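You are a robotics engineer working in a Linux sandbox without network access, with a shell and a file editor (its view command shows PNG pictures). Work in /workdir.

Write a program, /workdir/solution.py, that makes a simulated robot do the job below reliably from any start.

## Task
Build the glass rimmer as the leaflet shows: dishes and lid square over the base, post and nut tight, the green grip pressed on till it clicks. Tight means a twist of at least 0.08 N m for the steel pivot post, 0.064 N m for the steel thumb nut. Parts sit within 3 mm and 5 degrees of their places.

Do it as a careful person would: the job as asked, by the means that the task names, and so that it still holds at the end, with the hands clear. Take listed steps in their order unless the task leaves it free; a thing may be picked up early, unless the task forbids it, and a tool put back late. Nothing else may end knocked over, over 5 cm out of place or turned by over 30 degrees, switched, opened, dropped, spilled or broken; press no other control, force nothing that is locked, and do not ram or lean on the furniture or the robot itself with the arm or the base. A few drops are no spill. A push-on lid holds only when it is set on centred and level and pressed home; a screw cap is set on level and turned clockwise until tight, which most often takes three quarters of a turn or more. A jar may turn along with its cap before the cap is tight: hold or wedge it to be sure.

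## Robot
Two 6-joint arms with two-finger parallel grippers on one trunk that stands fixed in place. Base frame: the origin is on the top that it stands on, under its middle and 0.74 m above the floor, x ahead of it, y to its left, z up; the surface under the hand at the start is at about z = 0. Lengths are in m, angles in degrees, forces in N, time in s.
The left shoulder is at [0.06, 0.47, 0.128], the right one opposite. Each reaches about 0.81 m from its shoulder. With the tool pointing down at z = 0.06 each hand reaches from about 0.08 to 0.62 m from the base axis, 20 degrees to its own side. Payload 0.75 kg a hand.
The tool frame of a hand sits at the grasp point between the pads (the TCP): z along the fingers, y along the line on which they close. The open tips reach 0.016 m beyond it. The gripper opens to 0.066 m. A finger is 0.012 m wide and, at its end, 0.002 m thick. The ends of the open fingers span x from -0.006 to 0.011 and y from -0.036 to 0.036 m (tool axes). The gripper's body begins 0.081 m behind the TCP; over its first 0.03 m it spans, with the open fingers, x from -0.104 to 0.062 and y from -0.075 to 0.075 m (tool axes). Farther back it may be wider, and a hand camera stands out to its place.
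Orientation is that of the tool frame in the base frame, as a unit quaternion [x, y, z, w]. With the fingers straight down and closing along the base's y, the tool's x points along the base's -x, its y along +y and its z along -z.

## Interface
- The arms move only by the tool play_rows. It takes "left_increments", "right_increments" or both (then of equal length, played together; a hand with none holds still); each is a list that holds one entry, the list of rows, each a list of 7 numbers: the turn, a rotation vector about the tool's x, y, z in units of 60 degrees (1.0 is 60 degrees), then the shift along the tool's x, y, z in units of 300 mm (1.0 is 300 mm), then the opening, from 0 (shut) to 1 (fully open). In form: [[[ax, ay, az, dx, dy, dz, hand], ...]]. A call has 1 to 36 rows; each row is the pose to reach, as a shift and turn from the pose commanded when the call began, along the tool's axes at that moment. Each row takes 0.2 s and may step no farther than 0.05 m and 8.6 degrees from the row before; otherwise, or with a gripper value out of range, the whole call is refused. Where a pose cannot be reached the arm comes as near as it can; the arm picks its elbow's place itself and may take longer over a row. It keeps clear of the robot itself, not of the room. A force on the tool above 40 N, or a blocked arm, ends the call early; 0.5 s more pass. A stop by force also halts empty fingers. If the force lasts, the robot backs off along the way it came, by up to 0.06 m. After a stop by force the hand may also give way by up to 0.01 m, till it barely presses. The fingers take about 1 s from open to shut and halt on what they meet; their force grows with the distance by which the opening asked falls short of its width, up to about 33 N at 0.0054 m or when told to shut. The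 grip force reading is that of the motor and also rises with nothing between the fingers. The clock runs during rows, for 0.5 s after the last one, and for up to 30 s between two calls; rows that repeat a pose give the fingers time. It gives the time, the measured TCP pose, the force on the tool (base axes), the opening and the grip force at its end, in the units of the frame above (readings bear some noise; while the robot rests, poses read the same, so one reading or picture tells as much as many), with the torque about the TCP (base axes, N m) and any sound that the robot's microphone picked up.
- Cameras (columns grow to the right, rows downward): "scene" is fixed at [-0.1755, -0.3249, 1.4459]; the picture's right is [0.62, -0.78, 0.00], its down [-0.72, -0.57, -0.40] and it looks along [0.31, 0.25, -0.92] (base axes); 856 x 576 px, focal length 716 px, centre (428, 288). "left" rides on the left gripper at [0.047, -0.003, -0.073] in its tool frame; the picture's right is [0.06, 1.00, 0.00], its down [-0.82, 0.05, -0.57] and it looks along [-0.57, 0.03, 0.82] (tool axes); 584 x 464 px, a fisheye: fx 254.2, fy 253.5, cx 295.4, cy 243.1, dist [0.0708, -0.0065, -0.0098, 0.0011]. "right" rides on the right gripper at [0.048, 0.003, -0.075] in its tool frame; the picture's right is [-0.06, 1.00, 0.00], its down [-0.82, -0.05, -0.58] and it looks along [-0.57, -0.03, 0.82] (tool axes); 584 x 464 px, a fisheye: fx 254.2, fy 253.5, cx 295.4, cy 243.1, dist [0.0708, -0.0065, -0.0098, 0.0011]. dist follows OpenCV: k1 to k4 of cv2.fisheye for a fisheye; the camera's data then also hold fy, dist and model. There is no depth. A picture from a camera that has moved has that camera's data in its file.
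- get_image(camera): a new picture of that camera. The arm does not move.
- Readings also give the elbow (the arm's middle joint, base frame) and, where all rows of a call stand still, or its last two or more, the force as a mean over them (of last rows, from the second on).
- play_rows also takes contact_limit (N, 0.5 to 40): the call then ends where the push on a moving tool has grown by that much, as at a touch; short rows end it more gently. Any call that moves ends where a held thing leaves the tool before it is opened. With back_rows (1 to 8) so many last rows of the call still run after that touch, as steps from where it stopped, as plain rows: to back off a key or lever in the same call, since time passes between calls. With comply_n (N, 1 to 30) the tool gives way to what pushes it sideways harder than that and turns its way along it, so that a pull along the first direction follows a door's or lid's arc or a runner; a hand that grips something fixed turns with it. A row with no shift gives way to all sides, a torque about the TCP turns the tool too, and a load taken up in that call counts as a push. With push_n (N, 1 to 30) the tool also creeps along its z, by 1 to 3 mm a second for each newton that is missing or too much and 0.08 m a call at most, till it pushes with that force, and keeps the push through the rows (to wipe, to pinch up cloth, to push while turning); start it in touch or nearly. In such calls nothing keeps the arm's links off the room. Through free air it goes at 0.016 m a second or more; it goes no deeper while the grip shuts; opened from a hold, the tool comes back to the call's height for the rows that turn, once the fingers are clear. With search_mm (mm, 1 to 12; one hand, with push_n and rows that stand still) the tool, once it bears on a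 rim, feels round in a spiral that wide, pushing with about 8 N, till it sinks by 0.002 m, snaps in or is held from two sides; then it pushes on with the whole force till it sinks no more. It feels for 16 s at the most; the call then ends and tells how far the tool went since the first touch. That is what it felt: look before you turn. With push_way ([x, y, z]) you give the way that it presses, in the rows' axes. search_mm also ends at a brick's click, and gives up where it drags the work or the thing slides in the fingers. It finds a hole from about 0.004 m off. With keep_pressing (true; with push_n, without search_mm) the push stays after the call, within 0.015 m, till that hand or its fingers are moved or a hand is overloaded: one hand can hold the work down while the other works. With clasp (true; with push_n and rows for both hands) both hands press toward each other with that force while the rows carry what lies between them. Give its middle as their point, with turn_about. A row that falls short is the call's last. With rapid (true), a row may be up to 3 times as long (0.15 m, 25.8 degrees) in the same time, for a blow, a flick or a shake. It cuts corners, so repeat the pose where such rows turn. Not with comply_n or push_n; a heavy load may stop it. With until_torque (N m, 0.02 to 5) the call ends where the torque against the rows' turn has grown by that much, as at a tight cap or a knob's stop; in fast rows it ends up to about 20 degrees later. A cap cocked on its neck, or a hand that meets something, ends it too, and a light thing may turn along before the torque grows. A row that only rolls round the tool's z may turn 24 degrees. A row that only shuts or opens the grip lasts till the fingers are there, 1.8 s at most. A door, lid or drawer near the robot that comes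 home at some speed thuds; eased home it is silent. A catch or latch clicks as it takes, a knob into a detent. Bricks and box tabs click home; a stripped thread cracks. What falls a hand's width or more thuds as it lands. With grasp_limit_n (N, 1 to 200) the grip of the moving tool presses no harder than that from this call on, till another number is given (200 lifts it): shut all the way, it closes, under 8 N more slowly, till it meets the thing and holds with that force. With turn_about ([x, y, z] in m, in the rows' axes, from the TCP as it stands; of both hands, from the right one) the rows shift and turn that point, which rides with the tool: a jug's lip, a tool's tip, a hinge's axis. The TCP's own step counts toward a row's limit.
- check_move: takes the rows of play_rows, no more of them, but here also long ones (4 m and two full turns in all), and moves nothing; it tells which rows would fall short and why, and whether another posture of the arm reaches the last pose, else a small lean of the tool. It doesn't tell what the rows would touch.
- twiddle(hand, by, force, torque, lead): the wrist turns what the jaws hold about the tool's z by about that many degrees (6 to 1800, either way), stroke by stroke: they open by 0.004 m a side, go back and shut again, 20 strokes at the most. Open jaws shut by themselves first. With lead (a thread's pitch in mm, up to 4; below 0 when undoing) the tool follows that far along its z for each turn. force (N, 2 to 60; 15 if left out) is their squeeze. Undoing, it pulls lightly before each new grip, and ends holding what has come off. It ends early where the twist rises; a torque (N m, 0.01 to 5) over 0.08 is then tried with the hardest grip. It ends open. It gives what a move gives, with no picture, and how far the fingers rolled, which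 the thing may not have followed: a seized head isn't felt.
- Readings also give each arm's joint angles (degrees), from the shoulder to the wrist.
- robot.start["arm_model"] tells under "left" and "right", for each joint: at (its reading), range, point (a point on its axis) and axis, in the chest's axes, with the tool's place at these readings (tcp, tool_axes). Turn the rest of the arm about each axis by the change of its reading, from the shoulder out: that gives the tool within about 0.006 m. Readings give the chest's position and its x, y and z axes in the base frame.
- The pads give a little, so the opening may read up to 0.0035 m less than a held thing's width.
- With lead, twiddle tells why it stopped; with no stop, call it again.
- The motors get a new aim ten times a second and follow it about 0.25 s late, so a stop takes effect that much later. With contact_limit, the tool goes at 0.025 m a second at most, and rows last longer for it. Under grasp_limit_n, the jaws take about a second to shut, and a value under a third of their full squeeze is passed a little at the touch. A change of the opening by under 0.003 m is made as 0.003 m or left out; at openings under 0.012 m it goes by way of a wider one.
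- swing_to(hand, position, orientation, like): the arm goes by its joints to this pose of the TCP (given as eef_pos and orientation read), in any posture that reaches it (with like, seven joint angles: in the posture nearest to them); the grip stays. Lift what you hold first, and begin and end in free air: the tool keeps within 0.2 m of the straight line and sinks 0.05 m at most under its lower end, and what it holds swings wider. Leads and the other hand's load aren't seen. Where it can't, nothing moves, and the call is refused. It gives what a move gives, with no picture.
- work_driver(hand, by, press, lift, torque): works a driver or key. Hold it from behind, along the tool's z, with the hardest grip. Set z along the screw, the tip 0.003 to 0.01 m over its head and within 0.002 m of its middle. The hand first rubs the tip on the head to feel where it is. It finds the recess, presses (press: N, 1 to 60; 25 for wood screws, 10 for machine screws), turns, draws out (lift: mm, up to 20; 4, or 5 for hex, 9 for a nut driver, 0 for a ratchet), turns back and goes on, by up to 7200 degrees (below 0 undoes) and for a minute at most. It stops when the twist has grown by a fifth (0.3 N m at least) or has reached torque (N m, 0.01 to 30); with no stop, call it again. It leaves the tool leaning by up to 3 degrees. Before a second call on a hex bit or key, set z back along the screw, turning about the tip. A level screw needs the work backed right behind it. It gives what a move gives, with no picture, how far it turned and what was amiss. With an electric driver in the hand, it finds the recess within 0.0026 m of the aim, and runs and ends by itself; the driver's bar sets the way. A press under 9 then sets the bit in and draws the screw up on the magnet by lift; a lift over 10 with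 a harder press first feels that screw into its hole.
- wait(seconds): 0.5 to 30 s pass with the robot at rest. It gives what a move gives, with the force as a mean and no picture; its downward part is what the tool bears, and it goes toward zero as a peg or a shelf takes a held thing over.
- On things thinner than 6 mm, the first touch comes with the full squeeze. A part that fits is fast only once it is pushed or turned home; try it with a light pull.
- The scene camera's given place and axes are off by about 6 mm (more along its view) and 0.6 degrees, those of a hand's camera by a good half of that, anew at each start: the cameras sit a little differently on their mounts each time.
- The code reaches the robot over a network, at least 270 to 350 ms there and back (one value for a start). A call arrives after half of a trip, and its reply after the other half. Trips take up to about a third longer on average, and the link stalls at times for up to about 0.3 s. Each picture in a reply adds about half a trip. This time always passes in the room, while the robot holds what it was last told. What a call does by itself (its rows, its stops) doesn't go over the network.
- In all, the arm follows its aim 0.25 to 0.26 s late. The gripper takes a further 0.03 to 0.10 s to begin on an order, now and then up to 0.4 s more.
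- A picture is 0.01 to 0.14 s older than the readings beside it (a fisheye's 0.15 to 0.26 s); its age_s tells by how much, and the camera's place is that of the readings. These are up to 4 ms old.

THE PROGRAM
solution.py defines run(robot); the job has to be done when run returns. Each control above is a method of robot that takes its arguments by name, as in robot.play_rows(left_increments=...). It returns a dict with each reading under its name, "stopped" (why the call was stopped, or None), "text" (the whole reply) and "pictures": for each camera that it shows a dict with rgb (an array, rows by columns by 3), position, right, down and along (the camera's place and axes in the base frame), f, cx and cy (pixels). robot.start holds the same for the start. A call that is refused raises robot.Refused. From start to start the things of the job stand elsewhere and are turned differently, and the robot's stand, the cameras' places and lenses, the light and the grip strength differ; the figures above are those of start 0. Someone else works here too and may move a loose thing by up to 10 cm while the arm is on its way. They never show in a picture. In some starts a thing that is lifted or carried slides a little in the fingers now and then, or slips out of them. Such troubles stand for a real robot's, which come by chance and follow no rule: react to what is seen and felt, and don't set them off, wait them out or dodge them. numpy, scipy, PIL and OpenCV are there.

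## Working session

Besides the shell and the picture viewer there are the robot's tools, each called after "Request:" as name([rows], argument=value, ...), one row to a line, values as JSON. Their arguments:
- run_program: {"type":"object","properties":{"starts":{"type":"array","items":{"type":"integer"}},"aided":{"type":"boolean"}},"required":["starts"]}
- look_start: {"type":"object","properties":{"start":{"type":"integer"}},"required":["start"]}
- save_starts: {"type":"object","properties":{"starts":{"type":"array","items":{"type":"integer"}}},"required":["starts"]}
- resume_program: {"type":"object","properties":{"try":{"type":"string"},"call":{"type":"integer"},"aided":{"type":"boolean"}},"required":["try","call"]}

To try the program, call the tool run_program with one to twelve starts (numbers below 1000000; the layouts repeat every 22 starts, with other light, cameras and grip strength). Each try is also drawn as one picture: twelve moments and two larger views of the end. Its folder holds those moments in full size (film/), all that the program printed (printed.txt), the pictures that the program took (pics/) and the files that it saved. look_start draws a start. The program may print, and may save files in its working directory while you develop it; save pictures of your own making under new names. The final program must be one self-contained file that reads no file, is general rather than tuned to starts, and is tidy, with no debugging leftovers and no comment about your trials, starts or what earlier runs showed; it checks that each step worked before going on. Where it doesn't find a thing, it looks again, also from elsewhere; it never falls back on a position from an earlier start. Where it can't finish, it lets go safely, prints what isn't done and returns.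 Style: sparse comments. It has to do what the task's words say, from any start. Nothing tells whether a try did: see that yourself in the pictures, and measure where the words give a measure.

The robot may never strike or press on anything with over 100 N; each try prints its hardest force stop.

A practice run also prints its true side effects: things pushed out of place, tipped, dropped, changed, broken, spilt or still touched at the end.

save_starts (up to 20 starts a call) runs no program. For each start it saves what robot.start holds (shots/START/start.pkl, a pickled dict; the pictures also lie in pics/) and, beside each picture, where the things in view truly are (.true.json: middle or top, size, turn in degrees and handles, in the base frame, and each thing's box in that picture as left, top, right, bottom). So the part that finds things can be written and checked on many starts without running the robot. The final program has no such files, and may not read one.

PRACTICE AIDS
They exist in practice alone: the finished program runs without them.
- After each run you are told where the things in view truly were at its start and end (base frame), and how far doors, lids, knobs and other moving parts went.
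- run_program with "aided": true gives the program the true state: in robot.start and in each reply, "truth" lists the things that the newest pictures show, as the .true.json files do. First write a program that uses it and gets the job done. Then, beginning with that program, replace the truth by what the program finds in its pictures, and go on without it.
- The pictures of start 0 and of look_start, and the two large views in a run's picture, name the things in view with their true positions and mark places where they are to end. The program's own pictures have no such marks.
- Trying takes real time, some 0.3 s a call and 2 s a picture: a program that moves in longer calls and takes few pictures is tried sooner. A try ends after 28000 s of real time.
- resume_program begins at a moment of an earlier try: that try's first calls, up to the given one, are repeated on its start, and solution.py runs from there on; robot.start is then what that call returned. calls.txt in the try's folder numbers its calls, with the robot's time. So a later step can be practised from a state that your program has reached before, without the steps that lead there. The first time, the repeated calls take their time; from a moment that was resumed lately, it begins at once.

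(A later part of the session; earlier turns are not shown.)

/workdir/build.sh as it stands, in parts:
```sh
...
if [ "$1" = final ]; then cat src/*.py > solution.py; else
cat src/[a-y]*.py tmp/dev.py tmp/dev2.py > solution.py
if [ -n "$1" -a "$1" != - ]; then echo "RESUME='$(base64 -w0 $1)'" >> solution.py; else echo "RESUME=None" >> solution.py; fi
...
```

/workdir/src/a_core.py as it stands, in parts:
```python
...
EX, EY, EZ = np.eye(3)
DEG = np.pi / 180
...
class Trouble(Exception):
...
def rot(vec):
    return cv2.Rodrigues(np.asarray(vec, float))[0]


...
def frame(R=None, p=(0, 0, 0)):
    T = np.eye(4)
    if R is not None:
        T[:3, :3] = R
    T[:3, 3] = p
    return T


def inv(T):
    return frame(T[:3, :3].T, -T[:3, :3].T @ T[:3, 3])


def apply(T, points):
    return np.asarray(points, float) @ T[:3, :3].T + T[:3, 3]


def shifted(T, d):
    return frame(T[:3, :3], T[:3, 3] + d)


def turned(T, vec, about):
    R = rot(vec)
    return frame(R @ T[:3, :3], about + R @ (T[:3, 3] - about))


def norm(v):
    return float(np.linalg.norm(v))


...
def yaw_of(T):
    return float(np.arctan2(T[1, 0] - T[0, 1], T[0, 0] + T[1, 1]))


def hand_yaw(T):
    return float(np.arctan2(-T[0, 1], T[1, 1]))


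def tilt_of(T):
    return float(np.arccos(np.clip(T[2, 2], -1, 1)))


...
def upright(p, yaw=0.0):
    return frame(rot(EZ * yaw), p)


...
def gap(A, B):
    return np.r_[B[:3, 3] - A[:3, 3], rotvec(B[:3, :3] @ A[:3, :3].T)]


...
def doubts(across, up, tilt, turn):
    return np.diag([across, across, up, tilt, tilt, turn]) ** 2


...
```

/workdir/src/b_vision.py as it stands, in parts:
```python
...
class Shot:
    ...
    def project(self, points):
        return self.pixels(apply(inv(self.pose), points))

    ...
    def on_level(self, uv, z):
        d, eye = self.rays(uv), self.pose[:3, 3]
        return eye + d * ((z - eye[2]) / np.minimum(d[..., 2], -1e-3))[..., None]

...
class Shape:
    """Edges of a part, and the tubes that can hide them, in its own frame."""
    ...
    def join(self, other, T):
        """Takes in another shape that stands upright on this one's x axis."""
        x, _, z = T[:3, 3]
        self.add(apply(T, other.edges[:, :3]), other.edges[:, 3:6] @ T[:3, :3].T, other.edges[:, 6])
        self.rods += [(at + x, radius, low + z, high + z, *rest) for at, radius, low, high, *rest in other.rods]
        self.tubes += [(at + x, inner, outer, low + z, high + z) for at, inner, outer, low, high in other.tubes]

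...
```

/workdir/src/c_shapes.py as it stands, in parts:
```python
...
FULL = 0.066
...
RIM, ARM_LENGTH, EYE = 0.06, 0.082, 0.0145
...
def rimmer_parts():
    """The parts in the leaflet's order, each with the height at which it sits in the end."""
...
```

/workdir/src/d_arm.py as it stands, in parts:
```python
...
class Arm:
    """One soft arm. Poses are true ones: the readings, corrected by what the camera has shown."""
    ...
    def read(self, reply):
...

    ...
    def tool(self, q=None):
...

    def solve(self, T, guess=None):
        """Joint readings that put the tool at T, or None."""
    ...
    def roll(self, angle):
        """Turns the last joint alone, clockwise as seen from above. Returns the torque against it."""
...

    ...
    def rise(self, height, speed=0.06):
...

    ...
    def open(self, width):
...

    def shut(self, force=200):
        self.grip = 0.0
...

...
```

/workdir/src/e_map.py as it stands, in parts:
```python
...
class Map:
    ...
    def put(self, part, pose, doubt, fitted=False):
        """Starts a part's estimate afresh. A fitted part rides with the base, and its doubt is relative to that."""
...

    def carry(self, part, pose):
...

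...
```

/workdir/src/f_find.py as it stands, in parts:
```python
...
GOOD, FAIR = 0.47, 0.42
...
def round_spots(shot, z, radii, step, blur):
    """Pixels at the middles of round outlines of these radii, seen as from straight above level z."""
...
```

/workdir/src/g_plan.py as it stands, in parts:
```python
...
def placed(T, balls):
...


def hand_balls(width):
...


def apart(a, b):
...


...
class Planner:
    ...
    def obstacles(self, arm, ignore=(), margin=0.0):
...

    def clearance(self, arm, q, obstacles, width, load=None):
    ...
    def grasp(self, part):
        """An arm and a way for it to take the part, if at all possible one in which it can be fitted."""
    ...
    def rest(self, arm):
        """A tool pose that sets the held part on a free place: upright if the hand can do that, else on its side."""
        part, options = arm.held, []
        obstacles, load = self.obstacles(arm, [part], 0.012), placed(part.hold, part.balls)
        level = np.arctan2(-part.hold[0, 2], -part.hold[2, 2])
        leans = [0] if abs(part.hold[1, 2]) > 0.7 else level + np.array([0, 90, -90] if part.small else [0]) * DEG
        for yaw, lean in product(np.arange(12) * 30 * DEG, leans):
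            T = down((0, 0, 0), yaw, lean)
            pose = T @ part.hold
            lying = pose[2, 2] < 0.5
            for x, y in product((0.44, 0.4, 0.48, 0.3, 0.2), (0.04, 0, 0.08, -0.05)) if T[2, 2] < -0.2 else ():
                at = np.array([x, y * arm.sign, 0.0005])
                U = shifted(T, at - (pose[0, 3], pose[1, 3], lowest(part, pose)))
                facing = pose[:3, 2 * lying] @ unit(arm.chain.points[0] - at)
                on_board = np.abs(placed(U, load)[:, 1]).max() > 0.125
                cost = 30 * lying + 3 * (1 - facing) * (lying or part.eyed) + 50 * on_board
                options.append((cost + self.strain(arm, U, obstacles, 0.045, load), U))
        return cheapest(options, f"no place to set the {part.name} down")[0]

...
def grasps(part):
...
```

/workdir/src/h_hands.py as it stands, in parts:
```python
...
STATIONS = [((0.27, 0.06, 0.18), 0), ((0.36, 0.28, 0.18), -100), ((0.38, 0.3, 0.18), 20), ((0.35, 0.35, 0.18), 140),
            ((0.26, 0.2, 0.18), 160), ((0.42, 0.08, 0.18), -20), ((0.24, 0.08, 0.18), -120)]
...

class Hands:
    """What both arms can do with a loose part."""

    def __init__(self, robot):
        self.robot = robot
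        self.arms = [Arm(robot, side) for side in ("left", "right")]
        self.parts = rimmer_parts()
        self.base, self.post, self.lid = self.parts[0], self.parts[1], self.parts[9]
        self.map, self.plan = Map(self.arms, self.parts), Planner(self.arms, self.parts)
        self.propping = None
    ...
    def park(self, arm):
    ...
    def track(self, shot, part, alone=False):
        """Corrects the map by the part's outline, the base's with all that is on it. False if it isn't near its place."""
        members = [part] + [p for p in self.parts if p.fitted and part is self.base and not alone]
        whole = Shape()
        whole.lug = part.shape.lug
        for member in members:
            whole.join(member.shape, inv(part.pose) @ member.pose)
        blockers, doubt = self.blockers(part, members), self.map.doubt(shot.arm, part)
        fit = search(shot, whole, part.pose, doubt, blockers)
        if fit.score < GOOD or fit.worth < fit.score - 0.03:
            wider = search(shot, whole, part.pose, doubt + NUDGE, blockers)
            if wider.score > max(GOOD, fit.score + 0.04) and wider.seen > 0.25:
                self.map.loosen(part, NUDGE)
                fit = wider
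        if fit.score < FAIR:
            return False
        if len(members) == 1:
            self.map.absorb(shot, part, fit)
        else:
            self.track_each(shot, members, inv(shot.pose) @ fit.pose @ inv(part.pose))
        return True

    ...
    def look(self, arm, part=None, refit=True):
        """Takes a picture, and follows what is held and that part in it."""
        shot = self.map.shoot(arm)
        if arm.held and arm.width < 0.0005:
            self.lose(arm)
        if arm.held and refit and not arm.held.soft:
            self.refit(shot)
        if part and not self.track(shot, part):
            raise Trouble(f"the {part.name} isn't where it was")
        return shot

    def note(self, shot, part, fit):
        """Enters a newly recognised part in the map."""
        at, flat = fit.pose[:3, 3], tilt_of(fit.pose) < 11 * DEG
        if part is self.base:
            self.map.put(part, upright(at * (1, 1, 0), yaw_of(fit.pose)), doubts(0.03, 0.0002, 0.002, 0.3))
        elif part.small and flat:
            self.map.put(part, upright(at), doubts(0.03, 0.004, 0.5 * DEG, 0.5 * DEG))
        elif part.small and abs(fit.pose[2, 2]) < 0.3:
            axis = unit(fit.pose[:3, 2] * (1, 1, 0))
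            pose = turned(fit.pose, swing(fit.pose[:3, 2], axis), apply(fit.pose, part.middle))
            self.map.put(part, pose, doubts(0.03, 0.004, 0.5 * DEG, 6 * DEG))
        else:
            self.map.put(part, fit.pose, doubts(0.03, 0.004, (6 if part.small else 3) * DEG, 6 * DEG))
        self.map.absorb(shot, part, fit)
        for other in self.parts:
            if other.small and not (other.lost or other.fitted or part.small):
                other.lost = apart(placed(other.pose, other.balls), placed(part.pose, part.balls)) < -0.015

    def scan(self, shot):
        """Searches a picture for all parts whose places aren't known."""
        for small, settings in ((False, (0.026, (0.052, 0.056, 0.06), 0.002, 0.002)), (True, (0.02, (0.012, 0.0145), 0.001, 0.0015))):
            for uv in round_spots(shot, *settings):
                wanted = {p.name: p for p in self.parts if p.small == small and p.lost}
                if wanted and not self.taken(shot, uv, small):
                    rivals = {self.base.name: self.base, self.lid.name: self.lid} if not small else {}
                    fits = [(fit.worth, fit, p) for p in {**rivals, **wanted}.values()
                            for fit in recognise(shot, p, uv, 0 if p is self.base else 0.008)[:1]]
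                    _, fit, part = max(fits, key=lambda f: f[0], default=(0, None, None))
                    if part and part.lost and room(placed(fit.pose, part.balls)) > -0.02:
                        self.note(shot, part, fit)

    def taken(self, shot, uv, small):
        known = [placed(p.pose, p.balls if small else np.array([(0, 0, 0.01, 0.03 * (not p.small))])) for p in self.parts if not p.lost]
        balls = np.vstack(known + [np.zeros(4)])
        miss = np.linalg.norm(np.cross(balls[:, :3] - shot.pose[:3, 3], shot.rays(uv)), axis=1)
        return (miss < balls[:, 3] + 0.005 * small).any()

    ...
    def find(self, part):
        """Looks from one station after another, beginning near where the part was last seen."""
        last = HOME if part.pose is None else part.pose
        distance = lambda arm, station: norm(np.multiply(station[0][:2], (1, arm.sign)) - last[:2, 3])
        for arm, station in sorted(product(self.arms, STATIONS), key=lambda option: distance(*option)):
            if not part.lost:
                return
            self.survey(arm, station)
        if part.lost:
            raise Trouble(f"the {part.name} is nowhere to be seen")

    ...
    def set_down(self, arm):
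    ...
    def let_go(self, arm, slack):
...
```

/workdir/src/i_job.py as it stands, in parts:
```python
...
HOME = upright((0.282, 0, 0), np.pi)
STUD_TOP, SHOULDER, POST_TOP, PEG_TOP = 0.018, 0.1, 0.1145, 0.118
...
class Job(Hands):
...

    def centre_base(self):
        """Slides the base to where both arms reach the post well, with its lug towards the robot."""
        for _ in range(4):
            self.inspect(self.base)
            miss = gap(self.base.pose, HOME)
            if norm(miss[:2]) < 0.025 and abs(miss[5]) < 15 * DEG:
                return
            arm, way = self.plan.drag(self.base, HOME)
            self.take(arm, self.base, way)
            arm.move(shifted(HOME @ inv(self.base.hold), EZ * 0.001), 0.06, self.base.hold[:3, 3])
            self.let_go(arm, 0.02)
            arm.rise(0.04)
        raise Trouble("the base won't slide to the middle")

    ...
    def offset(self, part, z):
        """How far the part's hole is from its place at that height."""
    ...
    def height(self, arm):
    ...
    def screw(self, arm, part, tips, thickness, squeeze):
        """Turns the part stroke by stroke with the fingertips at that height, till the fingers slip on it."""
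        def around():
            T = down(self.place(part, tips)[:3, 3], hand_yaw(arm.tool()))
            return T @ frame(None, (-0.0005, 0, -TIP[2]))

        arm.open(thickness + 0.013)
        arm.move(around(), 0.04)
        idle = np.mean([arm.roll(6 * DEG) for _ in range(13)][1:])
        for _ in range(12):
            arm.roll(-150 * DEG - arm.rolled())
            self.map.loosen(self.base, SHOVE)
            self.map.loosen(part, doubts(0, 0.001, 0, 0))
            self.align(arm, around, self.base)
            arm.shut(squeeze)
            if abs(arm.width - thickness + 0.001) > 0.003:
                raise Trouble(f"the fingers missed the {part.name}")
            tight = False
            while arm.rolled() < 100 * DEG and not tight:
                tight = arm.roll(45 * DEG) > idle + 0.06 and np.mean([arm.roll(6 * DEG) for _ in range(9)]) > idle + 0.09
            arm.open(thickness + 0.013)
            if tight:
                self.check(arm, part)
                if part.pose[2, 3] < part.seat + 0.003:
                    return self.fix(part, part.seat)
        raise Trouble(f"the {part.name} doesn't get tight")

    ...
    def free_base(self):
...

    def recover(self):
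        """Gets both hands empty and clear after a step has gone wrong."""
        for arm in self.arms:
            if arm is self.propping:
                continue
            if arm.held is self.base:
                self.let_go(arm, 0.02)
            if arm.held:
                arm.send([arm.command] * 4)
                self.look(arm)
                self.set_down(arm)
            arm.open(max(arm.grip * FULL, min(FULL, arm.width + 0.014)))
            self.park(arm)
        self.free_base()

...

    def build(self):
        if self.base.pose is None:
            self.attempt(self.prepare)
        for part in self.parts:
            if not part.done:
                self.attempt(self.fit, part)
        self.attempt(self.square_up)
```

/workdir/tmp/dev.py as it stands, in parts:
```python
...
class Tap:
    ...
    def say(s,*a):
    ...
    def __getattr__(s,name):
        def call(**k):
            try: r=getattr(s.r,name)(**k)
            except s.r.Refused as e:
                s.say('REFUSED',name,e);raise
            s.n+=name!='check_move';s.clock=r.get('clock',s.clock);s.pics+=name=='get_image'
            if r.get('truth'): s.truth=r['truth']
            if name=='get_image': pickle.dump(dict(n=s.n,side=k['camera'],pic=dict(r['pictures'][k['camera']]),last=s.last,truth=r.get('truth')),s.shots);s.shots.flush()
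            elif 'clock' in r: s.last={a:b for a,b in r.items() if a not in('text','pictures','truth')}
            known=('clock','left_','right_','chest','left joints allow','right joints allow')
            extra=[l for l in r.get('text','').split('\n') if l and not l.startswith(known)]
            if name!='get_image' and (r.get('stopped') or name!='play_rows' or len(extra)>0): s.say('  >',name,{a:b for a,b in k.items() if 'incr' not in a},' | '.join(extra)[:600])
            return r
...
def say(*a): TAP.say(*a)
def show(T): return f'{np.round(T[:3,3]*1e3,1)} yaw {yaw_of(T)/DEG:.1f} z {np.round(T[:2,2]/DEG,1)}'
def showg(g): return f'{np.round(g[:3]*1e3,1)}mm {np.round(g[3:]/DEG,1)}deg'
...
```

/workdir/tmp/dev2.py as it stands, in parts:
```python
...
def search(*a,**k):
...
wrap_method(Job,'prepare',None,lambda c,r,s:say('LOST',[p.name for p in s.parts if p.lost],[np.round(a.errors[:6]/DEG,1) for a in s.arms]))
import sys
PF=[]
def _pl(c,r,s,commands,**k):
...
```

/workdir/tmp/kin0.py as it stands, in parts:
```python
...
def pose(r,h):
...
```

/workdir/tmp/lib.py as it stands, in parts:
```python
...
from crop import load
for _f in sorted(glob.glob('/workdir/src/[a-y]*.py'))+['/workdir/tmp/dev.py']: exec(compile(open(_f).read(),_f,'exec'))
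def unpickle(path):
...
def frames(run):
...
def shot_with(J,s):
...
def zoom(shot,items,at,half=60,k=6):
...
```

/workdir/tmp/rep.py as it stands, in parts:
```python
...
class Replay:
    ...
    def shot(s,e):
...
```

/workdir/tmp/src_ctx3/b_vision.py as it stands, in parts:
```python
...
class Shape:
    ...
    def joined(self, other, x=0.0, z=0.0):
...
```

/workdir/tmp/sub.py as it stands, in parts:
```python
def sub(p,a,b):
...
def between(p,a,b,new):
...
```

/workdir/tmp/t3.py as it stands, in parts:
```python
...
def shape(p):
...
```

```bash
cd /workdir && grep -c check_move runs/*/calls.txt | grep -v ':0' | head; grep -n check_move runs/007*/calls.txt | head -3; ls runs/036_start10 | head -30; cat tmp/l.sh; cat > tmp/t1.py <<'E'
exec(open('/workdir/tmp/lib.py').read())
J=unpickle('runs/036_start10/ck_grip_94.pkl')
for p,f in zip(J.parts,rimmer_parts()):
    for k,v in vars(f).items():
        if k not in('pose','hold','lost','fitted','done'): setattr(p,k,v)
p=J.parts[-1];print(show(p.pose),p.pose[:3,2])
arm=J.arms[1];ob=J.plan.obstacles(arm,[p])
print(arm.chain.points[0],arm.chain.limits/DEG)
for w in grasps(p):
    T=w.tool(p);q=arm.solve(T)
    hand=placed(T,hand_balls(w.opening))
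    if abs(hand_yaw(T))<.3 or abs(abs(hand_yaw(T))-np.pi)<.3:
      print(f'yaw {hand_yaw(T)/DEG:.0f} z {np.round(T[:3,2],2)} th {w.thickness}',None if q is None else (np.round(q/DEG),round(J.plan.clearance(arm,q,ob,w.opening),4)),round(apart(hand,ob),4))
E
python tmp/t1.py
```

```text
runs/037_start10/calls.txt:500
calls.txt
ck_dish_45.pkl
ck_grip_78.pkl
ck_grip_85.pkl
ck_grip_94.pkl
film
film.png
log.txt
o0004_right.jpg
o0007_right.jpg
o0011_right.jpg
o0015_right.jpg
o0018_right.jpg
o0020_right.jpg
o0022_right.jpg
o0025_right.jpg
o0030_left.jpg
o0032_left.jpg
o0034_left.jpg
o0036_left.jpg
o0038_left.jpg
o0040_left.jpg
o0042_left.jpg
o0045_left.jpg
o0049_right.jpg
o0052_right.jpg
o0054_right.jpg
o0058_right.jpg
o0060_right.jpg
o0062_right.jpg
#!/bin/bash
# l.sh run from to [grep]
awk -v a=$2 -v b=$3 '{n=substr($1,2)+0; if(substr($1,1,1)!="[" || (n>=a&&n<=b)) print}' /workdir/runs/$1*/log.txt | grep -E "${4:-.}" | sed -E 's/ [0-9]+s p[0-9]+\]/]/; s/look (left|right) //; s/(steel|brass|black|yellow|green) //; s/  */ /g; s/\[ /[/g; s/\. /  /g; s/  */ /g; s/(mm|deg|innov|change|tilt) ?//g' | cut -c1-${W:-170}
[ 193.2 -450.4   11.5] yaw 0.4 z [-55.9  -0.7] [-1.  -0.   0.2]
[ 0.1 -0.5  0.1] [[-175.  175.]
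 [-104.   70.]
 [   2.  178.]
 [-175.  175.]
 [-105.  126.]
 [-175.  175.]]
yaw 1 z [-0.7 -0.  -0.7] th 0.028 (array([  4.,   8., 139.,   4.,  76.,   3.]), -0.009) -0.009
yaw 1 z [-0.5 -0.  -0.8] th 0.028 (array([  5.,  -0., 144.,   4.,  69.,   3.]), -0.0109) -0.0109
yaw 1 z [-0.4 -0.  -0.9] th 0.028 (array([  5.,  -9., 149.,   3.,  63.,   4.]), -0.0113) -0.0113
yaw 1 z [-0.2 -0.  -1. ] th 0.028 (array([  6., -18., 155.,   3.,  57.,   6.]), -0.0031) -0.0031
yaw 1 z [-0.1 -0.  -1. ] th 0.028 (array([  8., -28., 160.,   1.,  51.,   8.]), -0.0057) -0.0057
yaw 1 z [ 0.1  0.  -1. ] th 0.028 (array([ 11., -38., 166.,  -1.,  46.,  12.]), -0.0208) -0.0208
yaw 1 z [ 0.3  0.  -1. ] th 0.028 (array([ 17., -50., 171.,  -6.,  43.,  21.]), -0.0364) -0.0364
yaw 1 z [ 0.5  0.  -0.9] th 0.028 None -0.0536
yaw 1 z [ 0.6  0.  -0.8] th 0.028 None -0.0786
yaw 1 z [ 0.7  0.  -0.7] th 0.028 None -0.0928
yaw -179 z [ 0.7  0.  -0.7] th 0.028 None -0.0922
yaw -179 z [ 0.6  0.  -0.8] th 0.028 None -0.0818
yaw -179 z [ 0.5  0.  -0.9] th 0.028 None -0.0704
yaw -179 z [ 0.3  0.  -1. ] th 0.028 (array([  18.,  -52.,  172.,   -6.,   44., -157.]), -0.0699) -0.0699
yaw -179 z [ 0.1  0.  -1. ] th 0.028 (array([  11.,  -40.,  166.,   -1.,   47., -167.]), -0.0792) -0.0792
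yaw -179 z [-0.1 -0.  -1. ] th 0.028 (array([   8.,  -29.,  161.,    1.,   51., -172.]), -0.0649) -0.0649
yaw -179 z [-0.2 -0.  -1. ] th 0.028 None -0.04
yaw -179 z [-0.4 -0.  -0.9] th 0.028 None -0.0135
yaw -179 z [-0.5 -0.  -0.8] th 0.028 None 0.0127
yaw -179 z [-0.7 -0.  -0.7] th 0.028 None 0.001
```

```bash
cd /workdir && W=200 tmp/l.sh 036_start10 44 200 'grip|TROUBLE' | head -30; ls runs/036_start10/*.jpg | tail -12; head -5 runs/037_start10/calls.txt; tail -2 runs/037_start10/calls.txt
```

```text
[78] == checkpoint grip
[78] FIT grip [185 -453 4.] yaw -89.0 88
[78] INSPECT grip
[83] TROUBLE the right arm doesn't get to [0.2 -0.4 0.1] ['attempt', 'trial', 'inspect', 'close_up', 'travel', 'go', 'move']
[85] == checkpoint grip
[85] FIT grip [185 -453 4.] yaw -89.0 88
[85] INSPECT grip
[91] NOTE grip 0.56 [193 -450 11.] err [-1.5 2.5 -0.3] 77/88
[91] TROUBLE no way to take the grip ['_run_module_as_main', '_run_code', 'attempt', 'trial', 'pick', 'grasp', 'cheapest']
[94] TROUBLE no way to take the grip ['_run_module_as_main', '_run_code', 'attempt', 'trial', 'grasp', 'cheapest']
[94] == checkpoint grip
[94] FIT grip [185 -453 4.] yaw -89.0 88
[94] INSPECT grip
[100] NOTE grip 0.55 [194 -450 13.] err [-0.8 2.6 0.9] 78/88
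[100] TROUBLE no way to take the grip ['_run_module_as_main', '_run_code', 'attempt', 'trial', 'pick', 'grasp', 'cheapest']
[100] TROUBLE a step failed again and again ['_run_module_as_main', '_run_code', 'attempt']
runs/036_start10/o0052_right.jpg
runs/036_start10/o0054_right.jpg
runs/036_start10/o0058_right.jpg
runs/036_start10/o0060_right.jpg
runs/036_start10/o0062_right.jpg
runs/036_start10/o0067_right.jpg
runs/036_start10/o0070_right.jpg
runs/036_start10/o0078_right.jpg
runs/036_start10/o0088_right.jpg
runs/036_start10/o0091_right.jpg
runs/036_start10/o0097_right.jpg
runs/036_start10/o0100_right.jpg
1 0.3 s check_move
2 0.8 s check_move
3 1.3 s check_move
4 1.6 s check_move
5 2.0 s check_move
499 196.9 s check_move
500 197.2 s check_move
```

```bash
cd /workdir && cat > tmp/t2.py <<'E'
exec(open('/workdir/tmp/lib.py').read())
J=unpickle('runs/036_start10/ck_grip_94.pkl')
st,F=frames('036_start10')
ims=[]
for n in (88,91,97,100):
    s=shot_with(J,F[n]);p=J.parts[-1]
    t=[x for x in F[n]['truth'] if 'grip' in x['name']]
    if n==88: print(t)
    im=zoom(s,[],s.project(apply(p.pose,p.middle)),50,4)
    im2=zoom(s,[(p.shape,p.pose)],s.project(apply(p.pose,p.middle)),50,4)
    print(n,show(s.arm.tool()),hand_yaw(s.arm.tool())/DEG)
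    ims.append(np.vstack([im,im2]))
cv2.imwrite('tmp/a.png',np.hstack(ims))
E
python tmp/t2.py
```

```text
[{'name': 'green lid grip', 'centre': [0.185, -0.453, 0.014], 'size': [0.028, 0.028, 0.02], 'yaw': -89.0, 'tilt': 88, 'foot_top_z': [-0.006, 0.033]}]
88 [ 201.8 -454.3   80.8] yaw -27.3 z [-16.3   8.7] -28.621148013613443
91 [ 199.8 -453.7  130.7] yaw -178.1 z [ 1.5 -0.4] 151.08514282545428
97 [ 201.4 -451.7   81.1] yaw -30.9 z [-15.3   8.8] -28.818442783961448
100 [ 194.8 -452.9  124.3] yaw 130.8 z [ 0.8 -0.6] 151.08924911835422
```

View /workdir/tmp/a.png

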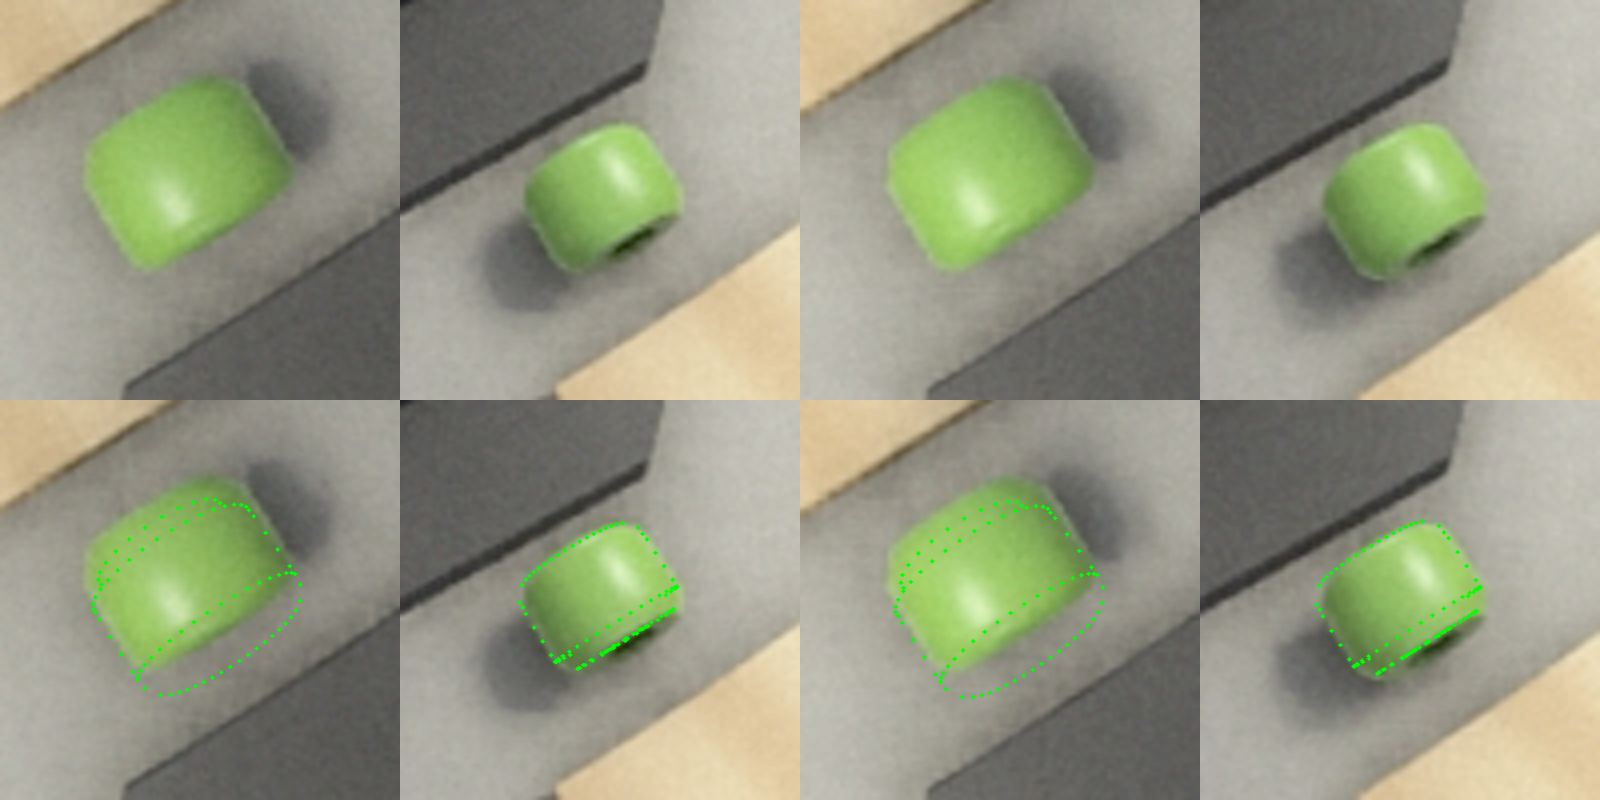

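```bash
cd /workdir && cat > tmp/t1.py <<'E'
exec(open('/workdir/tmp/lib.py').read())
J=unpickle('runs/036_start10/ck_grip_94.pkl')
for p,f in zip(J.parts,rimmer_parts()):
    for k,v in vars(f).items():
        if k not in('pose','hold','lost','fitted','done'): setattr(p,k,v)
np.set_printoptions(precision=3)
for q in J.parts: print(q.name,q.lost,q.pose is not None and np.round(q.pose[:3,3]*1e3))
p=J.parts[-1];p.pose=frame(rot(-EY*np.pi/2),(0.195,-.453,.014))
arm=J.arms[1];ob=J.plan.obstacles(arm,[p])
for w in grasps(p):
    T=w.tool(p);q=arm.solve(T)
    hand=placed(T,hand_balls(w.opening))
    D=cdist(hand[:,:3],ob[:,:3])-hand[:,3:]-ob[:,3];i,j=np.unravel_index(D.argmin(),D.shape)
    if D.min()>-.02 and q is not None:
      print(f'yaw {hand_yaw(T)/DEG:.0f} z {np.round(T[:3,2],2)} th {w.thickness}',np.round(q/DEG),round(J.plan.clearance(arm,q,ob,w.opening),4),i,hand[i],ob[j])
E
python tmp/t1.py; python - <<'E'
import cv2
im=cv2.imread('/workdir/runs/036_start10/o0070_right.jpg');im2=cv2.imread('/workdir/runs/036_start10/o0091_right.jpg')
import numpy as np
cv2.imwrite('/workdir/tmp/a.png',cv2.resize(np.hstack([im,im2]),None,fx=.65,fy=.65,interpolation=cv2.INTER_AREA))
E
```

```text
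black base False [276.   9.   0.]
steel post False [ 323. -422.    9.]
yellow sponge False [ 508. -421.    9.]
white dish False [439.   2.   2.]
brass spacer False [295. 268.  11.]
pink dish False [414. 364.  13.]
brass spacer False [290. 190.   8.]
red dish False [269. 403.  13.]
brass spacer False [236. 240.   8.]
black lid False [ 475. -240.   11.]
steel nut False [387. 233.   3.]
green grip False [ 193. -450.   11.]
yaw -0 z [-0.77  0.   -0.64] th 0.028 [  3.  14. 136.   4.  80.   2.] -0.0267 7 [ 0.304 -0.453  0.114  0.045] [ 0.323 -0.422  0.111  0.004]
yaw -0 z [-0.64  0.   -0.77] th 0.028 [  3.   6. 140.   4.  74.   3.] -0.0049 6 [ 0.337 -0.453  0.044  0.032] [ 0.323 -0.422  0.047  0.007]
yaw -0 z [-0.5   0.   -0.87] th 0.028 [  4.  -2. 145.   3.  67.   3.] -0.0074 6 [ 0.329 -0.453  0.071  0.032] [ 0.323 -0.422  0.071  0.007]
yaw -0 z [-0.34  0.   -0.94] th 0.028 [  5. -11. 151.   3.  61.   4.] -0.0075 6 [ 0.317 -0.453  0.095  0.032] [ 0.323 -0.422  0.095  0.007]
yaw -0 z [-0.17  0.   -0.98] th 0.028 [  6. -20. 156.   2.  55.   6.] 0.0024 6 [ 0.301 -0.453  0.117  0.032] [ 0.323 -0.422  0.111  0.004]
yaw -0 z [ 0.  0. -1.] th 0.028 [  7. -30. 162.   1.  49.   8.] -0.0083 0 [ 0.136 -0.453  0.106  0.022] [ 0.06  -0.47   0.13   0.068]
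yaw 90 z [ 0.    0.71 -0.71] th 0.02 [ -47.   -3.  156.   33.   67. -159.] 0.002 1 [ 0.127 -0.529  0.092  0.02 ] [ 0.06  -0.47   0.08   0.068]
yaw 90 z [ 0.    0.5  -0.87] th 0.02 [ -35.  -18.  159.   29.   60. -143.] -0.0092 1 [ 0.127 -0.506  0.109  0.02 ] [ 0.06  -0.47   0.13   0.068]
yaw 90 z [ 0.    0.26 -0.97] th 0.02 [ -16.  -29.  161.   19.   54. -117.] -0.0194 1 [ 0.127 -0.479  0.12   0.02 ] [ 0.06  -0.47   0.13   0.068]
yaw 90 z [ 0.  0. -1.] th 0.02 [  8. -31. 161.   1.  51. -81.] -0.0178 1 [ 0.127 -0.451  0.123  0.02 ] [ 0.06  -0.47   0.13   0.068]
yaw 90 z [ 0.   -0.26 -0.97] th 0.02 [ 30. -24. 159. -15.  55. -49.] -0.0051 1 [ 0.127 -0.423  0.119  0.02 ] [ 0.06  -0.47   0.13   0.068]
yaw 90 z [ 0.   -0.5  -0.87] th 0.02 [ 45. -12. 155. -23.  62. -29.] 0.0068 9 [ 0.164 -0.454  0.014  0.004] [ 0.152 -0.446  0.     0.01 ]
yaw 90 z [ 0.   -0.71 -0.71] th 0.02 [ 53.   2. 150. -26.  69. -17.] -0.0102 10 [ 0.161 -0.445  0.022  0.007] [ 0.152 -0.446  0.     0.01 ]
yaw -90 z [ 0.    0.71 -0.71] th 0.02 [-47.  -2. 156.  33.  66.  20.] -0.0102 2 [ 0.127 -0.531  0.09   0.02 ] [ 0.06  -0.47   0.08   0.068]
yaw -90 z [ 0.    0.5  -0.87] th 0.02 [-36. -17. 159.  29.  60.  36.] -0.007 2 [ 0.127 -0.509  0.107  0.02 ] [ 0.06  -0.47   0.13   0.068]
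yaw -90 z [ 0.    0.26 -0.97] th 0.02 [-18. -28. 161.  19.  54.  62.] -0.0186 2 [ 0.127 -0.483  0.119  0.02 ] [ 0.06  -0.47   0.13   0.068]
yaw -90 z [ 0.  0. -1.] th 0.02 [  7. -31. 161.   1.  51.  97.] -0.0188 2 [ 0.127 -0.455  0.123  0.02 ] [ 0.06  -0.47   0.13   0.068]
yaw -90 z [ 0.   -0.26 -0.97] th 0.02 [ 29. -25. 159. -15.  55. 130.] -0.0074 2 [ 0.127 -0.427  0.12   0.02 ] [ 0.06  -0.47   0.13   0.068]
yaw -90 z [ 0.   -0.5  -0.87] th 0.02 [ 44. -13. 155. -23.  62. 150.] 0.0055 13 [ 0.164 -0.452  0.013  0.004] [ 0.152 -0.446  0.     0.01 ]
yaw -90 z [ 0.   -0.71 -0.71] th 0.02 [ 53.   1. 151. -26.  70. 162.] 0.0054 13 [ 0.164 -0.452  0.013  0.004] [ 0.152 -0.446  0.     0.01 ]
```

View /workdir/tmp/a.png

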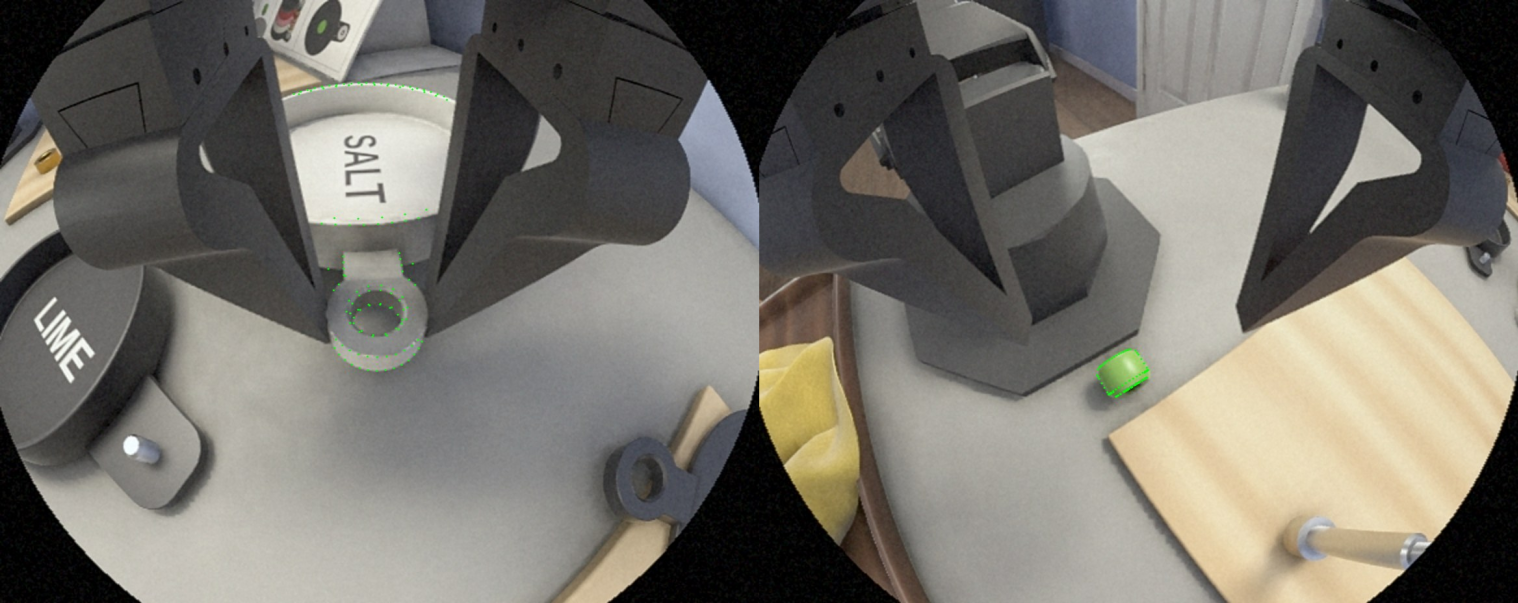

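```bash
cd /workdir
for s in 14 18 21; do grep -E 'FIT|BUILT' runs/035_start$s/log.txt | sed -E 's/FIT (steel|brass|black|yellow|green) /FIT /' | tr '\n' ' '; echo; echo; done; ls -la --time-style=full-iso runs/035_start*/log.txt runs/035_start*/o0004* runs/035_start*/o0003* 2>/dev/null; grep -h TROUBLE runs/035*/log.txt
```

```text
[47 155s p16] FIT base cpu 20 [73 218s p21] FIT post cpu 25 [248 479s p41] FIT sponge cpu 31 [285 545s p50] FIT white dish cpu 33 [325 613s p61] FIT spacer cpu 36 [373 700s p73] FIT pink dish cpu 40 [418 776s p84] FIT spacer cpu 43 [454 839s p95] FIT red dish cpu 46 [503 947s p108] FIT spacer cpu 53 [551 1022s p120] FIT lid cpu 58 [592 1088s p131] FIT nut cpu 62 [781 1372s p159] FIT grip cpu 77 [836 1491s p171] BUILT [0.4, -0.5, -0.5, -0.5] 

[46 150s p16] FIT base cpu 17 [75 223s p21] FIT post cpu 25 [239 484s p43] FIT sponge cpu 32 [267 539s p52] FIT white dish cpu 33 [306 608s p63] FIT spacer cpu 36 [344 676s p74] FIT pink dish cpu 39 [380 741s p85] FIT spacer cpu 43 [423 810s p97] FIT red dish cpu 46 [473 898s p111] FIT spacer cpu 53 [514 976s p122] FIT lid cpu 57 [554 1044s p133] FIT nut cpu 62 [767 1425s p167] FIT nut cpu 84 [814 1496s p173] FIT grip cpu 88 [871 1613s p184] BUILT [0.4, 1.1, 0.3, 1.0] 

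[44 146s p16] FIT base cpu 18 [62 183s p21] FIT post cpu 21 [233 439s p40] FIT sponge cpu 27 [269 503s p49] FIT white dish cpu 29 [310 583s p60] FIT spacer cpu 32 [342 643s p71] FIT pink dish cpu 35 [380 712s p82] FIT spacer cpu 39 [392 739s p85] FIT spacer cpu 40 [438 825s p99] FIT red dish cpu 45 [474 890s p110] FIT spacer cpu 49 [514 955s p121] FIT lid cpu 54 [553 1024s p132] FIT nut cpu 59 [750 1313s p157] FIT grip cpu 71 [802 1436s p168] BUILT [0.1, 0.1, -0.3, -0.6] 

-rw-r--r-- 1 agent agent  36412 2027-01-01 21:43:05.395448506 +0000 runs/035_start14/log.txt
-rw-r--r-- 1 agent agent 127063 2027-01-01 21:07:41.304537982 +0000 runs/035_start14/o0004_right.jpg
-rw-r--r-- 1 agent agent  39619 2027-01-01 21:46:53.139458112 +0000 runs/035_start18/log.txt
-rw-r--r-- 1 agent agent 145565 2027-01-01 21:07:39.243358829 +0000 runs/035_start18/o0004_right.jpg
-rw-r--r-- 1 agent agent  36040 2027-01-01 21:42:15.539446403 +0000 runs/035_start21/log.txt
-rw-r--r-- 1 agent agent 117473 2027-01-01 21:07:36.563358715 +0000 runs/035_start21/o0004_right.jpg
[764 1418s p167] TROUBLE the left arm stopped: stopped in row 1 (left hand): the held thing left the tool; the commanded pose is now the measured one ['build', 'attempt', 'fit', 'fit_nut', 'screw', 'roll', 'play_rows']
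[388 728s p85] TROUBLE the brass spacer isn't where it was ['build', 'attempt', 'fit', 'fit_ring', 'pick', 'take', 'look']
```

```bash
cd /workdir && cat > tmp/e1.py <<'E'
exec(open('tmp/sub.py').read())
sub('tmp/dev.py',"s.n+=name!='check_move'","s.n+=1")
sub('tmp/dev.py',"if name!='get_image' and (","if name not in('get_image','check_move') and (")
# partial upright
sub('src/g_plan.py',"level + np.array([0, 90, -90] if part.small else [0]) * DEG","level + np.array(turns) * DEG")
sub('src/g_plan.py',"        leans = [0] if abs","        turns = [0] + [90, -90] * part.small + [10, -10, 20, -20] * (part.small and part.kind != \"post\")\n        leans = [0] if abs")
sub('src/g_plan.py',"cost = 30 * lying + 3","cost = (30 if lying else 30 * tilt_of(pose) ** 2) + 3")
# compound outline, re-finding the rimmer
sub('src/h_hands.py',"""        whole = Shape()
        whole.lug = part.shape.lug
        for member in members:
            whole.join(member.shape, inv(part.pose) @ member.pose)
        blockers, doubt = self.blockers(part, members), self.map.doubt(shot.arm, part)
""","""        whole, blockers, doubt = joined(members), self.blockers(part, members), self.map.doubt(shot.arm, part)
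""")
sub('src/h_hands.py',"""class Hands:
""","""def joined(parts):
    whole = Shape()
    whole.lug = parts[0].shape.lug
    for part in parts:
        whole.join(part.shape, inv(parts[0].pose) @ part.pose)
    return whole


class Hands:
""")
sub('src/h_hands.py',"""        if part and not self.track(shot, part):
            raise""","""        if part and not self.track(shot, part):
            part.lost = part is self.base
            raise""")
sub('src/h_hands.py',"""        \"\"\"Searches a picture for all parts whose places aren't known.\"\"\"
""","""        \"\"\"Searches a picture for all parts whose places aren't known.\"\"\"
        if self.base.lost and any(p.fitted for p in self.parts):
            return self.scan_rimmer(shot)
""")
sub('src/h_hands.py',"""    def taken(self""","""    def scan_rimmer(self, shot):
        members = [self.base] + [p for p in self.parts if p.fitted]
        whole, top = joined(members), max(p.seat + p.height for p in members if p.eyed)
        guesses = [upright(shot.on_level(uv, top) - EZ * top, yaw_of(self.base.pose))
                   for uv in round_spots(shot, top, (RIM,), 0.002, 0.002)[:4]]
        fits = [search(shot, whole, T, doubts(0.004, 0.002, DEG, 0.6), self.blockers(self.base, members)) for T in guesses]
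        fit = max(fits, key=lambda f: f.worth, default=None)
        if fit and fit.score > GOOD and fit.seen > 0.4:
            self.map.put(self.base, upright(fit.pose[:3, 3] * (1, 1, 0), yaw_of(fit.pose)), doubts(0.01, 0.0002, 0.002, 0.1))
            self.base.lost = not self.track(shot, self.base)

    def taken(self""")
sub('src/h_hands.py',"""        for arm, station in sorted(product(self.arms, STATIONS), key""","""        for arm, station in sorted(product([a for a in self.arms if not a.held], STATIONS), key""")
sub('src/i_job.py',"""        if part is self.base:
            self.centre_base()
        else:
            there""","""        if part is self.base:
            self.centre_base()
        else:
            if not self.at_home(0.05, 30 * DEG) and not self.post.fitted:
                self.centre_base()
            there""")
sub('src/i_job.py',"""            miss = gap(self.base.pose, HOME)
            if norm(miss[:2]) < 0.025 and abs(miss[5]) < 15 * DEG:
                return
""","""            if self.at_home(0.025, 15 * DEG):
                return
""")
sub('src/i_job.py',"""    def centre_base(self):""","""    def at_home(self, shift, turn):
        miss = gap(self.base.pose, HOME)
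        return norm(miss[:2]) < shift and abs(miss[5]) < turn

    def centre_base(self):""")
between('src/i_job.py',"    def recover(self):","    def build(self):",'''    def disengage(self, arm):
        """Lets go of a part that is caught in its place, and lifts any other clear of the rimmer."""
        part = arm.held
        top = {"base": np.inf, "post": STUD_TOP, "sponge": 0.02, "nut": POST_TOP, "grip": PEG_TOP}.get(part.kind, 0)
        part.pose = arm.tool() @ part.hold
        if part is self.base or norm(self.offset(part, 0)[:2]) < 0.015:
            if self.height(arm) < top - 0.002:
                self.let_go(arm, 0.014)
            else:
                arm.rise(max(0.01, 0.135 - self.height(arm)), 0.04)

    def recover(self):
        """Gets both hands empty and clear after a step has gone wrong."""
        for arm in sorted(self.arms, key=lambda a: a is self.propping):
            if arm.held:
                self.disengage(arm)
            if arm is self.propping:
                self.free_base()
            if not arm.held:
                arm.open(max(arm.grip * FULL, min(FULL, arm.width + 0.014)))
            self.park(arm)
        self.find(self.base)
        for arm in self.arms:
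            if arm.held:
                self.look(arm)
                self.set_down(arm)
                self.park(arm)

    def attempt(self, step, *arguments):
        for attempt in range(8):
            try:
                if attempt:
                    self.recover()
                return step(*arguments)
            except Exception as trouble:
                print(f"Trouble: {trouble}.")
        raise Trouble("a step failed again and again")

''')
sub('src/i_job.py',"""        for _ in range(12):
            arm.roll(-150""","""        for stroke in range(13):
            arm.roll(-150""")
sub('src/i_job.py',"arm.shut(squeeze)","arm.shut(min(200, squeeze + 3 * max(0, stroke - 8)))")
sub('tmp/dev2.py',"import sys\n","""import sys,builtins
def print(*a,**k):
    if k.get('file'): return builtins.print(*a,**k)
    e=sys.exc_info()[1]
    if e is not None and not isinstance(e,Trouble): say('TROUBLE EXC',traceback.format_exc())
    builtins.print(str(a[0])[:60])
""")
E
cat tmp/sub.py; python tmp/e1.py; grep -n "def recover" -A3 src/i_job.py; grep -n "def build" -B3 -A8 src/i_job.py
```

```text
def sub(p,a,b):
    p='/workdir/'+p;s=open(p).read();assert s.count(a)==1,(p,s.count(a),a);open(p,'w').write(s.replace(a,b))
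def between(p,a,b,new):
    p='/workdir/'+p;s=open(p).read();i=s.index(a);j=s.index(b,i+1) if b else len(s);open(p,'w').write(s[:i]+new+s[j:])
411:    def recover(self):
412-        """Gets both hands empty and clear after a step has gone wrong."""
413-        for arm in sorted(self.arms, key=lambda a: a is self.propping):
414-            if arm.held:
435-                print(f"Trouble: {trouble}.")
436-        raise Trouble("a step failed again and again")
437-
438:    def build(self):
439-        if self.base.pose is None:
440-            self.attempt(self.prepare)
441-        for part in self.parts:
442-            if not part.done:
443-                self.attempt(self.fit, part)
444-        self.attempt(self.square_up)
```

```bash
cd /workdir && ls runs/035_start21/*.pkl && cat > tmp/t3.py <<'E'
exec(open('/workdir/tmp/lib.py').read())
def fresh(path):
    J=unpickle(path)
    for p,f in zip(J.parts,rimmer_parts()):
        for k,v in vars(f).items():
            if k not in('pose','hold','lost','fitted','done'): setattr(p,k,v)
    return J
st,F=frames('035_start21')
for ck in sorted(glob.glob('runs/035_start21/ck_*.pkl'),key=lambda s:int(s.split('_')[-1][:-4]))[2:]:
    n=int(ck.split('_')[-1][:-4])
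    for m in [k for k in F if k>n][:2]:
        J=fresh(ck);s=shot_with(J,F[m]);B=J.base.pose
        if norm((s.pose-B)[:2,3])>.3: continue
        J.map.carry(J.base,turned(shifted(B,(.05,.06,0)),EZ*.3,B[:3,3]));J.base.lost=True
        t=time.time();J.scan(s)
        print(ck[-16:],m,np.round(s.pose[:3,3],2),J.base.lost,showg(gap(B,J.base.pose)),f'{time.time()-t:.1f}')
J=fresh('runs/036_start10/ck_grip_94.pkl');Arm.may_go=lambda s,T:True
p=J.parts[-1];p.pose=frame(rot(-EY*np.pi/2),(0.195,-.453,.014));J.post.lost=True
for i in range(3):
    arm,w=J.plan.grasp(p);T=w.tool(p);print(arm.side,w.direct,show(T),hand_yaw(T)/DEG,np.round(arm.solve(T)/DEG))
    if w.direct: break
    arm.held=p;p.hold=inv(T)@p.pose;U=J.plan.rest(arm);p.pose=U@p.hold;arm.held=None;print(' rest',show(U),'part',show(p.pose))
    if tilt_of(p.pose)<.5: p.pose=upright(p.pose[:3,3]*(1,1,0))
E
python tmp/t3.py
```

```text
runs/035_start21/ck_base_44.pkl
runs/035_start21/ck_dish_269.pkl
runs/035_start21/ck_dish_342.pkl
runs/035_start21/ck_dish_438.pkl
runs/035_start21/ck_grip_750.pkl
runs/035_start21/ck_lid_514.pkl
runs/035_start21/ck_nut_553.pkl
runs/035_start21/ck_post_62.pkl
runs/035_start21/ck_spacer_310.pkl
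runs/035_start21/ck_spacer_380.pkl
runs/035_start21/ck_spacer_392.pkl
runs/035_start21/ck_spacer_474.pkl
runs/035_start21/ck_sponge_233.pkl
runs/035_start21/shots.pkl
/ck_dish_269.pkl 275 [ 0.3 -0.3  0.2] True [30.  72.1  0. ]mm [-0.   0.  17.2]deg 0.7
k_spacer_310.pkl 315 [0.3 0.3 0.1] True [30.  72.1  0. ]mm [-0.   0.  17.2]deg 0.6
k_spacer_310.pkl 318 [0.4 0.2 0.1] True [30.  72.1  0. ]mm [-0.   0.  17.2]deg 0.7
k_spacer_380.pkl 383 [0.3 0.2 0.1] True [30.  72.1  0. ]mm [-0.   0.  17.2]deg 0.9
k_spacer_380.pkl 386 [0.3 0.2 0.1] True [30.  72.1  0. ]mm [-0.   0.  17.2]deg 0.6
k_spacer_392.pkl 395 [0.3 0.2 0.1] True [30.  72.1  0. ]mm [-0.   0.  17.2]deg 0.9
k_spacer_392.pkl 398 [0.4 0.2 0.1] True [30.  72.1  0. ]mm [-0.   0.  17.2]deg 0.7
/ck_dish_438.pkl 444 [0.3 0.3 0.1] True [30.  72.1  0. ]mm [-0.   0.  17.2]deg 0.6
k_spacer_474.pkl 478 [0.2 0.2 0.1] True [30.  72.1  0. ]mm [ 0.  -0.  17.2]deg 0.5
k_spacer_474.pkl 481 [0.3 0.2 0.1] True [30.  72.1  0. ]mm [ 0.  -0.  17.2]deg 0.6
1/ck_lid_514.pkl 519 [ 0.3 -0.2  0.2] True [30.  72.1  0. ]mm [ 0.  -0.  17.2]deg 1.0
1/ck_nut_553.pkl 558 [0.3 0.2 0.1] True [30.  72.1  0. ]mm [ 0.  -0.  17.2]deg 1.1
1/ck_nut_553.pkl 561 [0.4 0.2 0.1] True [30.  72.1  0. ]mm [ 0.  -0.  17.2]deg 0.4
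right False [ 186.3 -453.    20.1] yaw 0.0 z [-19.6   0. ] -0.0 [  5. -11. 151.   3.  61.   4.]
 rest [195.7 -87.5  20.5] yaw 60.0 z [ -9.8 -17. ] part [200.  -80.   14.4] yaw 60.0 z [-28.6 -49.6]
right False [194.5 -89.5  21.4] yaw -135.0 z [0. 0.] 59.99999999999999 [ 70.  20. 105.   1.  56.  11.]
 rest [194.5 -89.5  21.4] yaw 0.0 z [0. 0.] part [200.  -80.   14.4] yaw 60.0 z [-28.6 -49.6]
right False [194.5 -89.5  21.4] yaw -135.0 z [0. 0.] 59.99999999999999 [ 70.  20. 105.   1.  56.  11.]
 rest [194.5 -89.5  21.4] yaw 0.0 z [0. 0.] part [200.  -80.   14.4] yaw 60.0 z [-28.6 -49.6]
```

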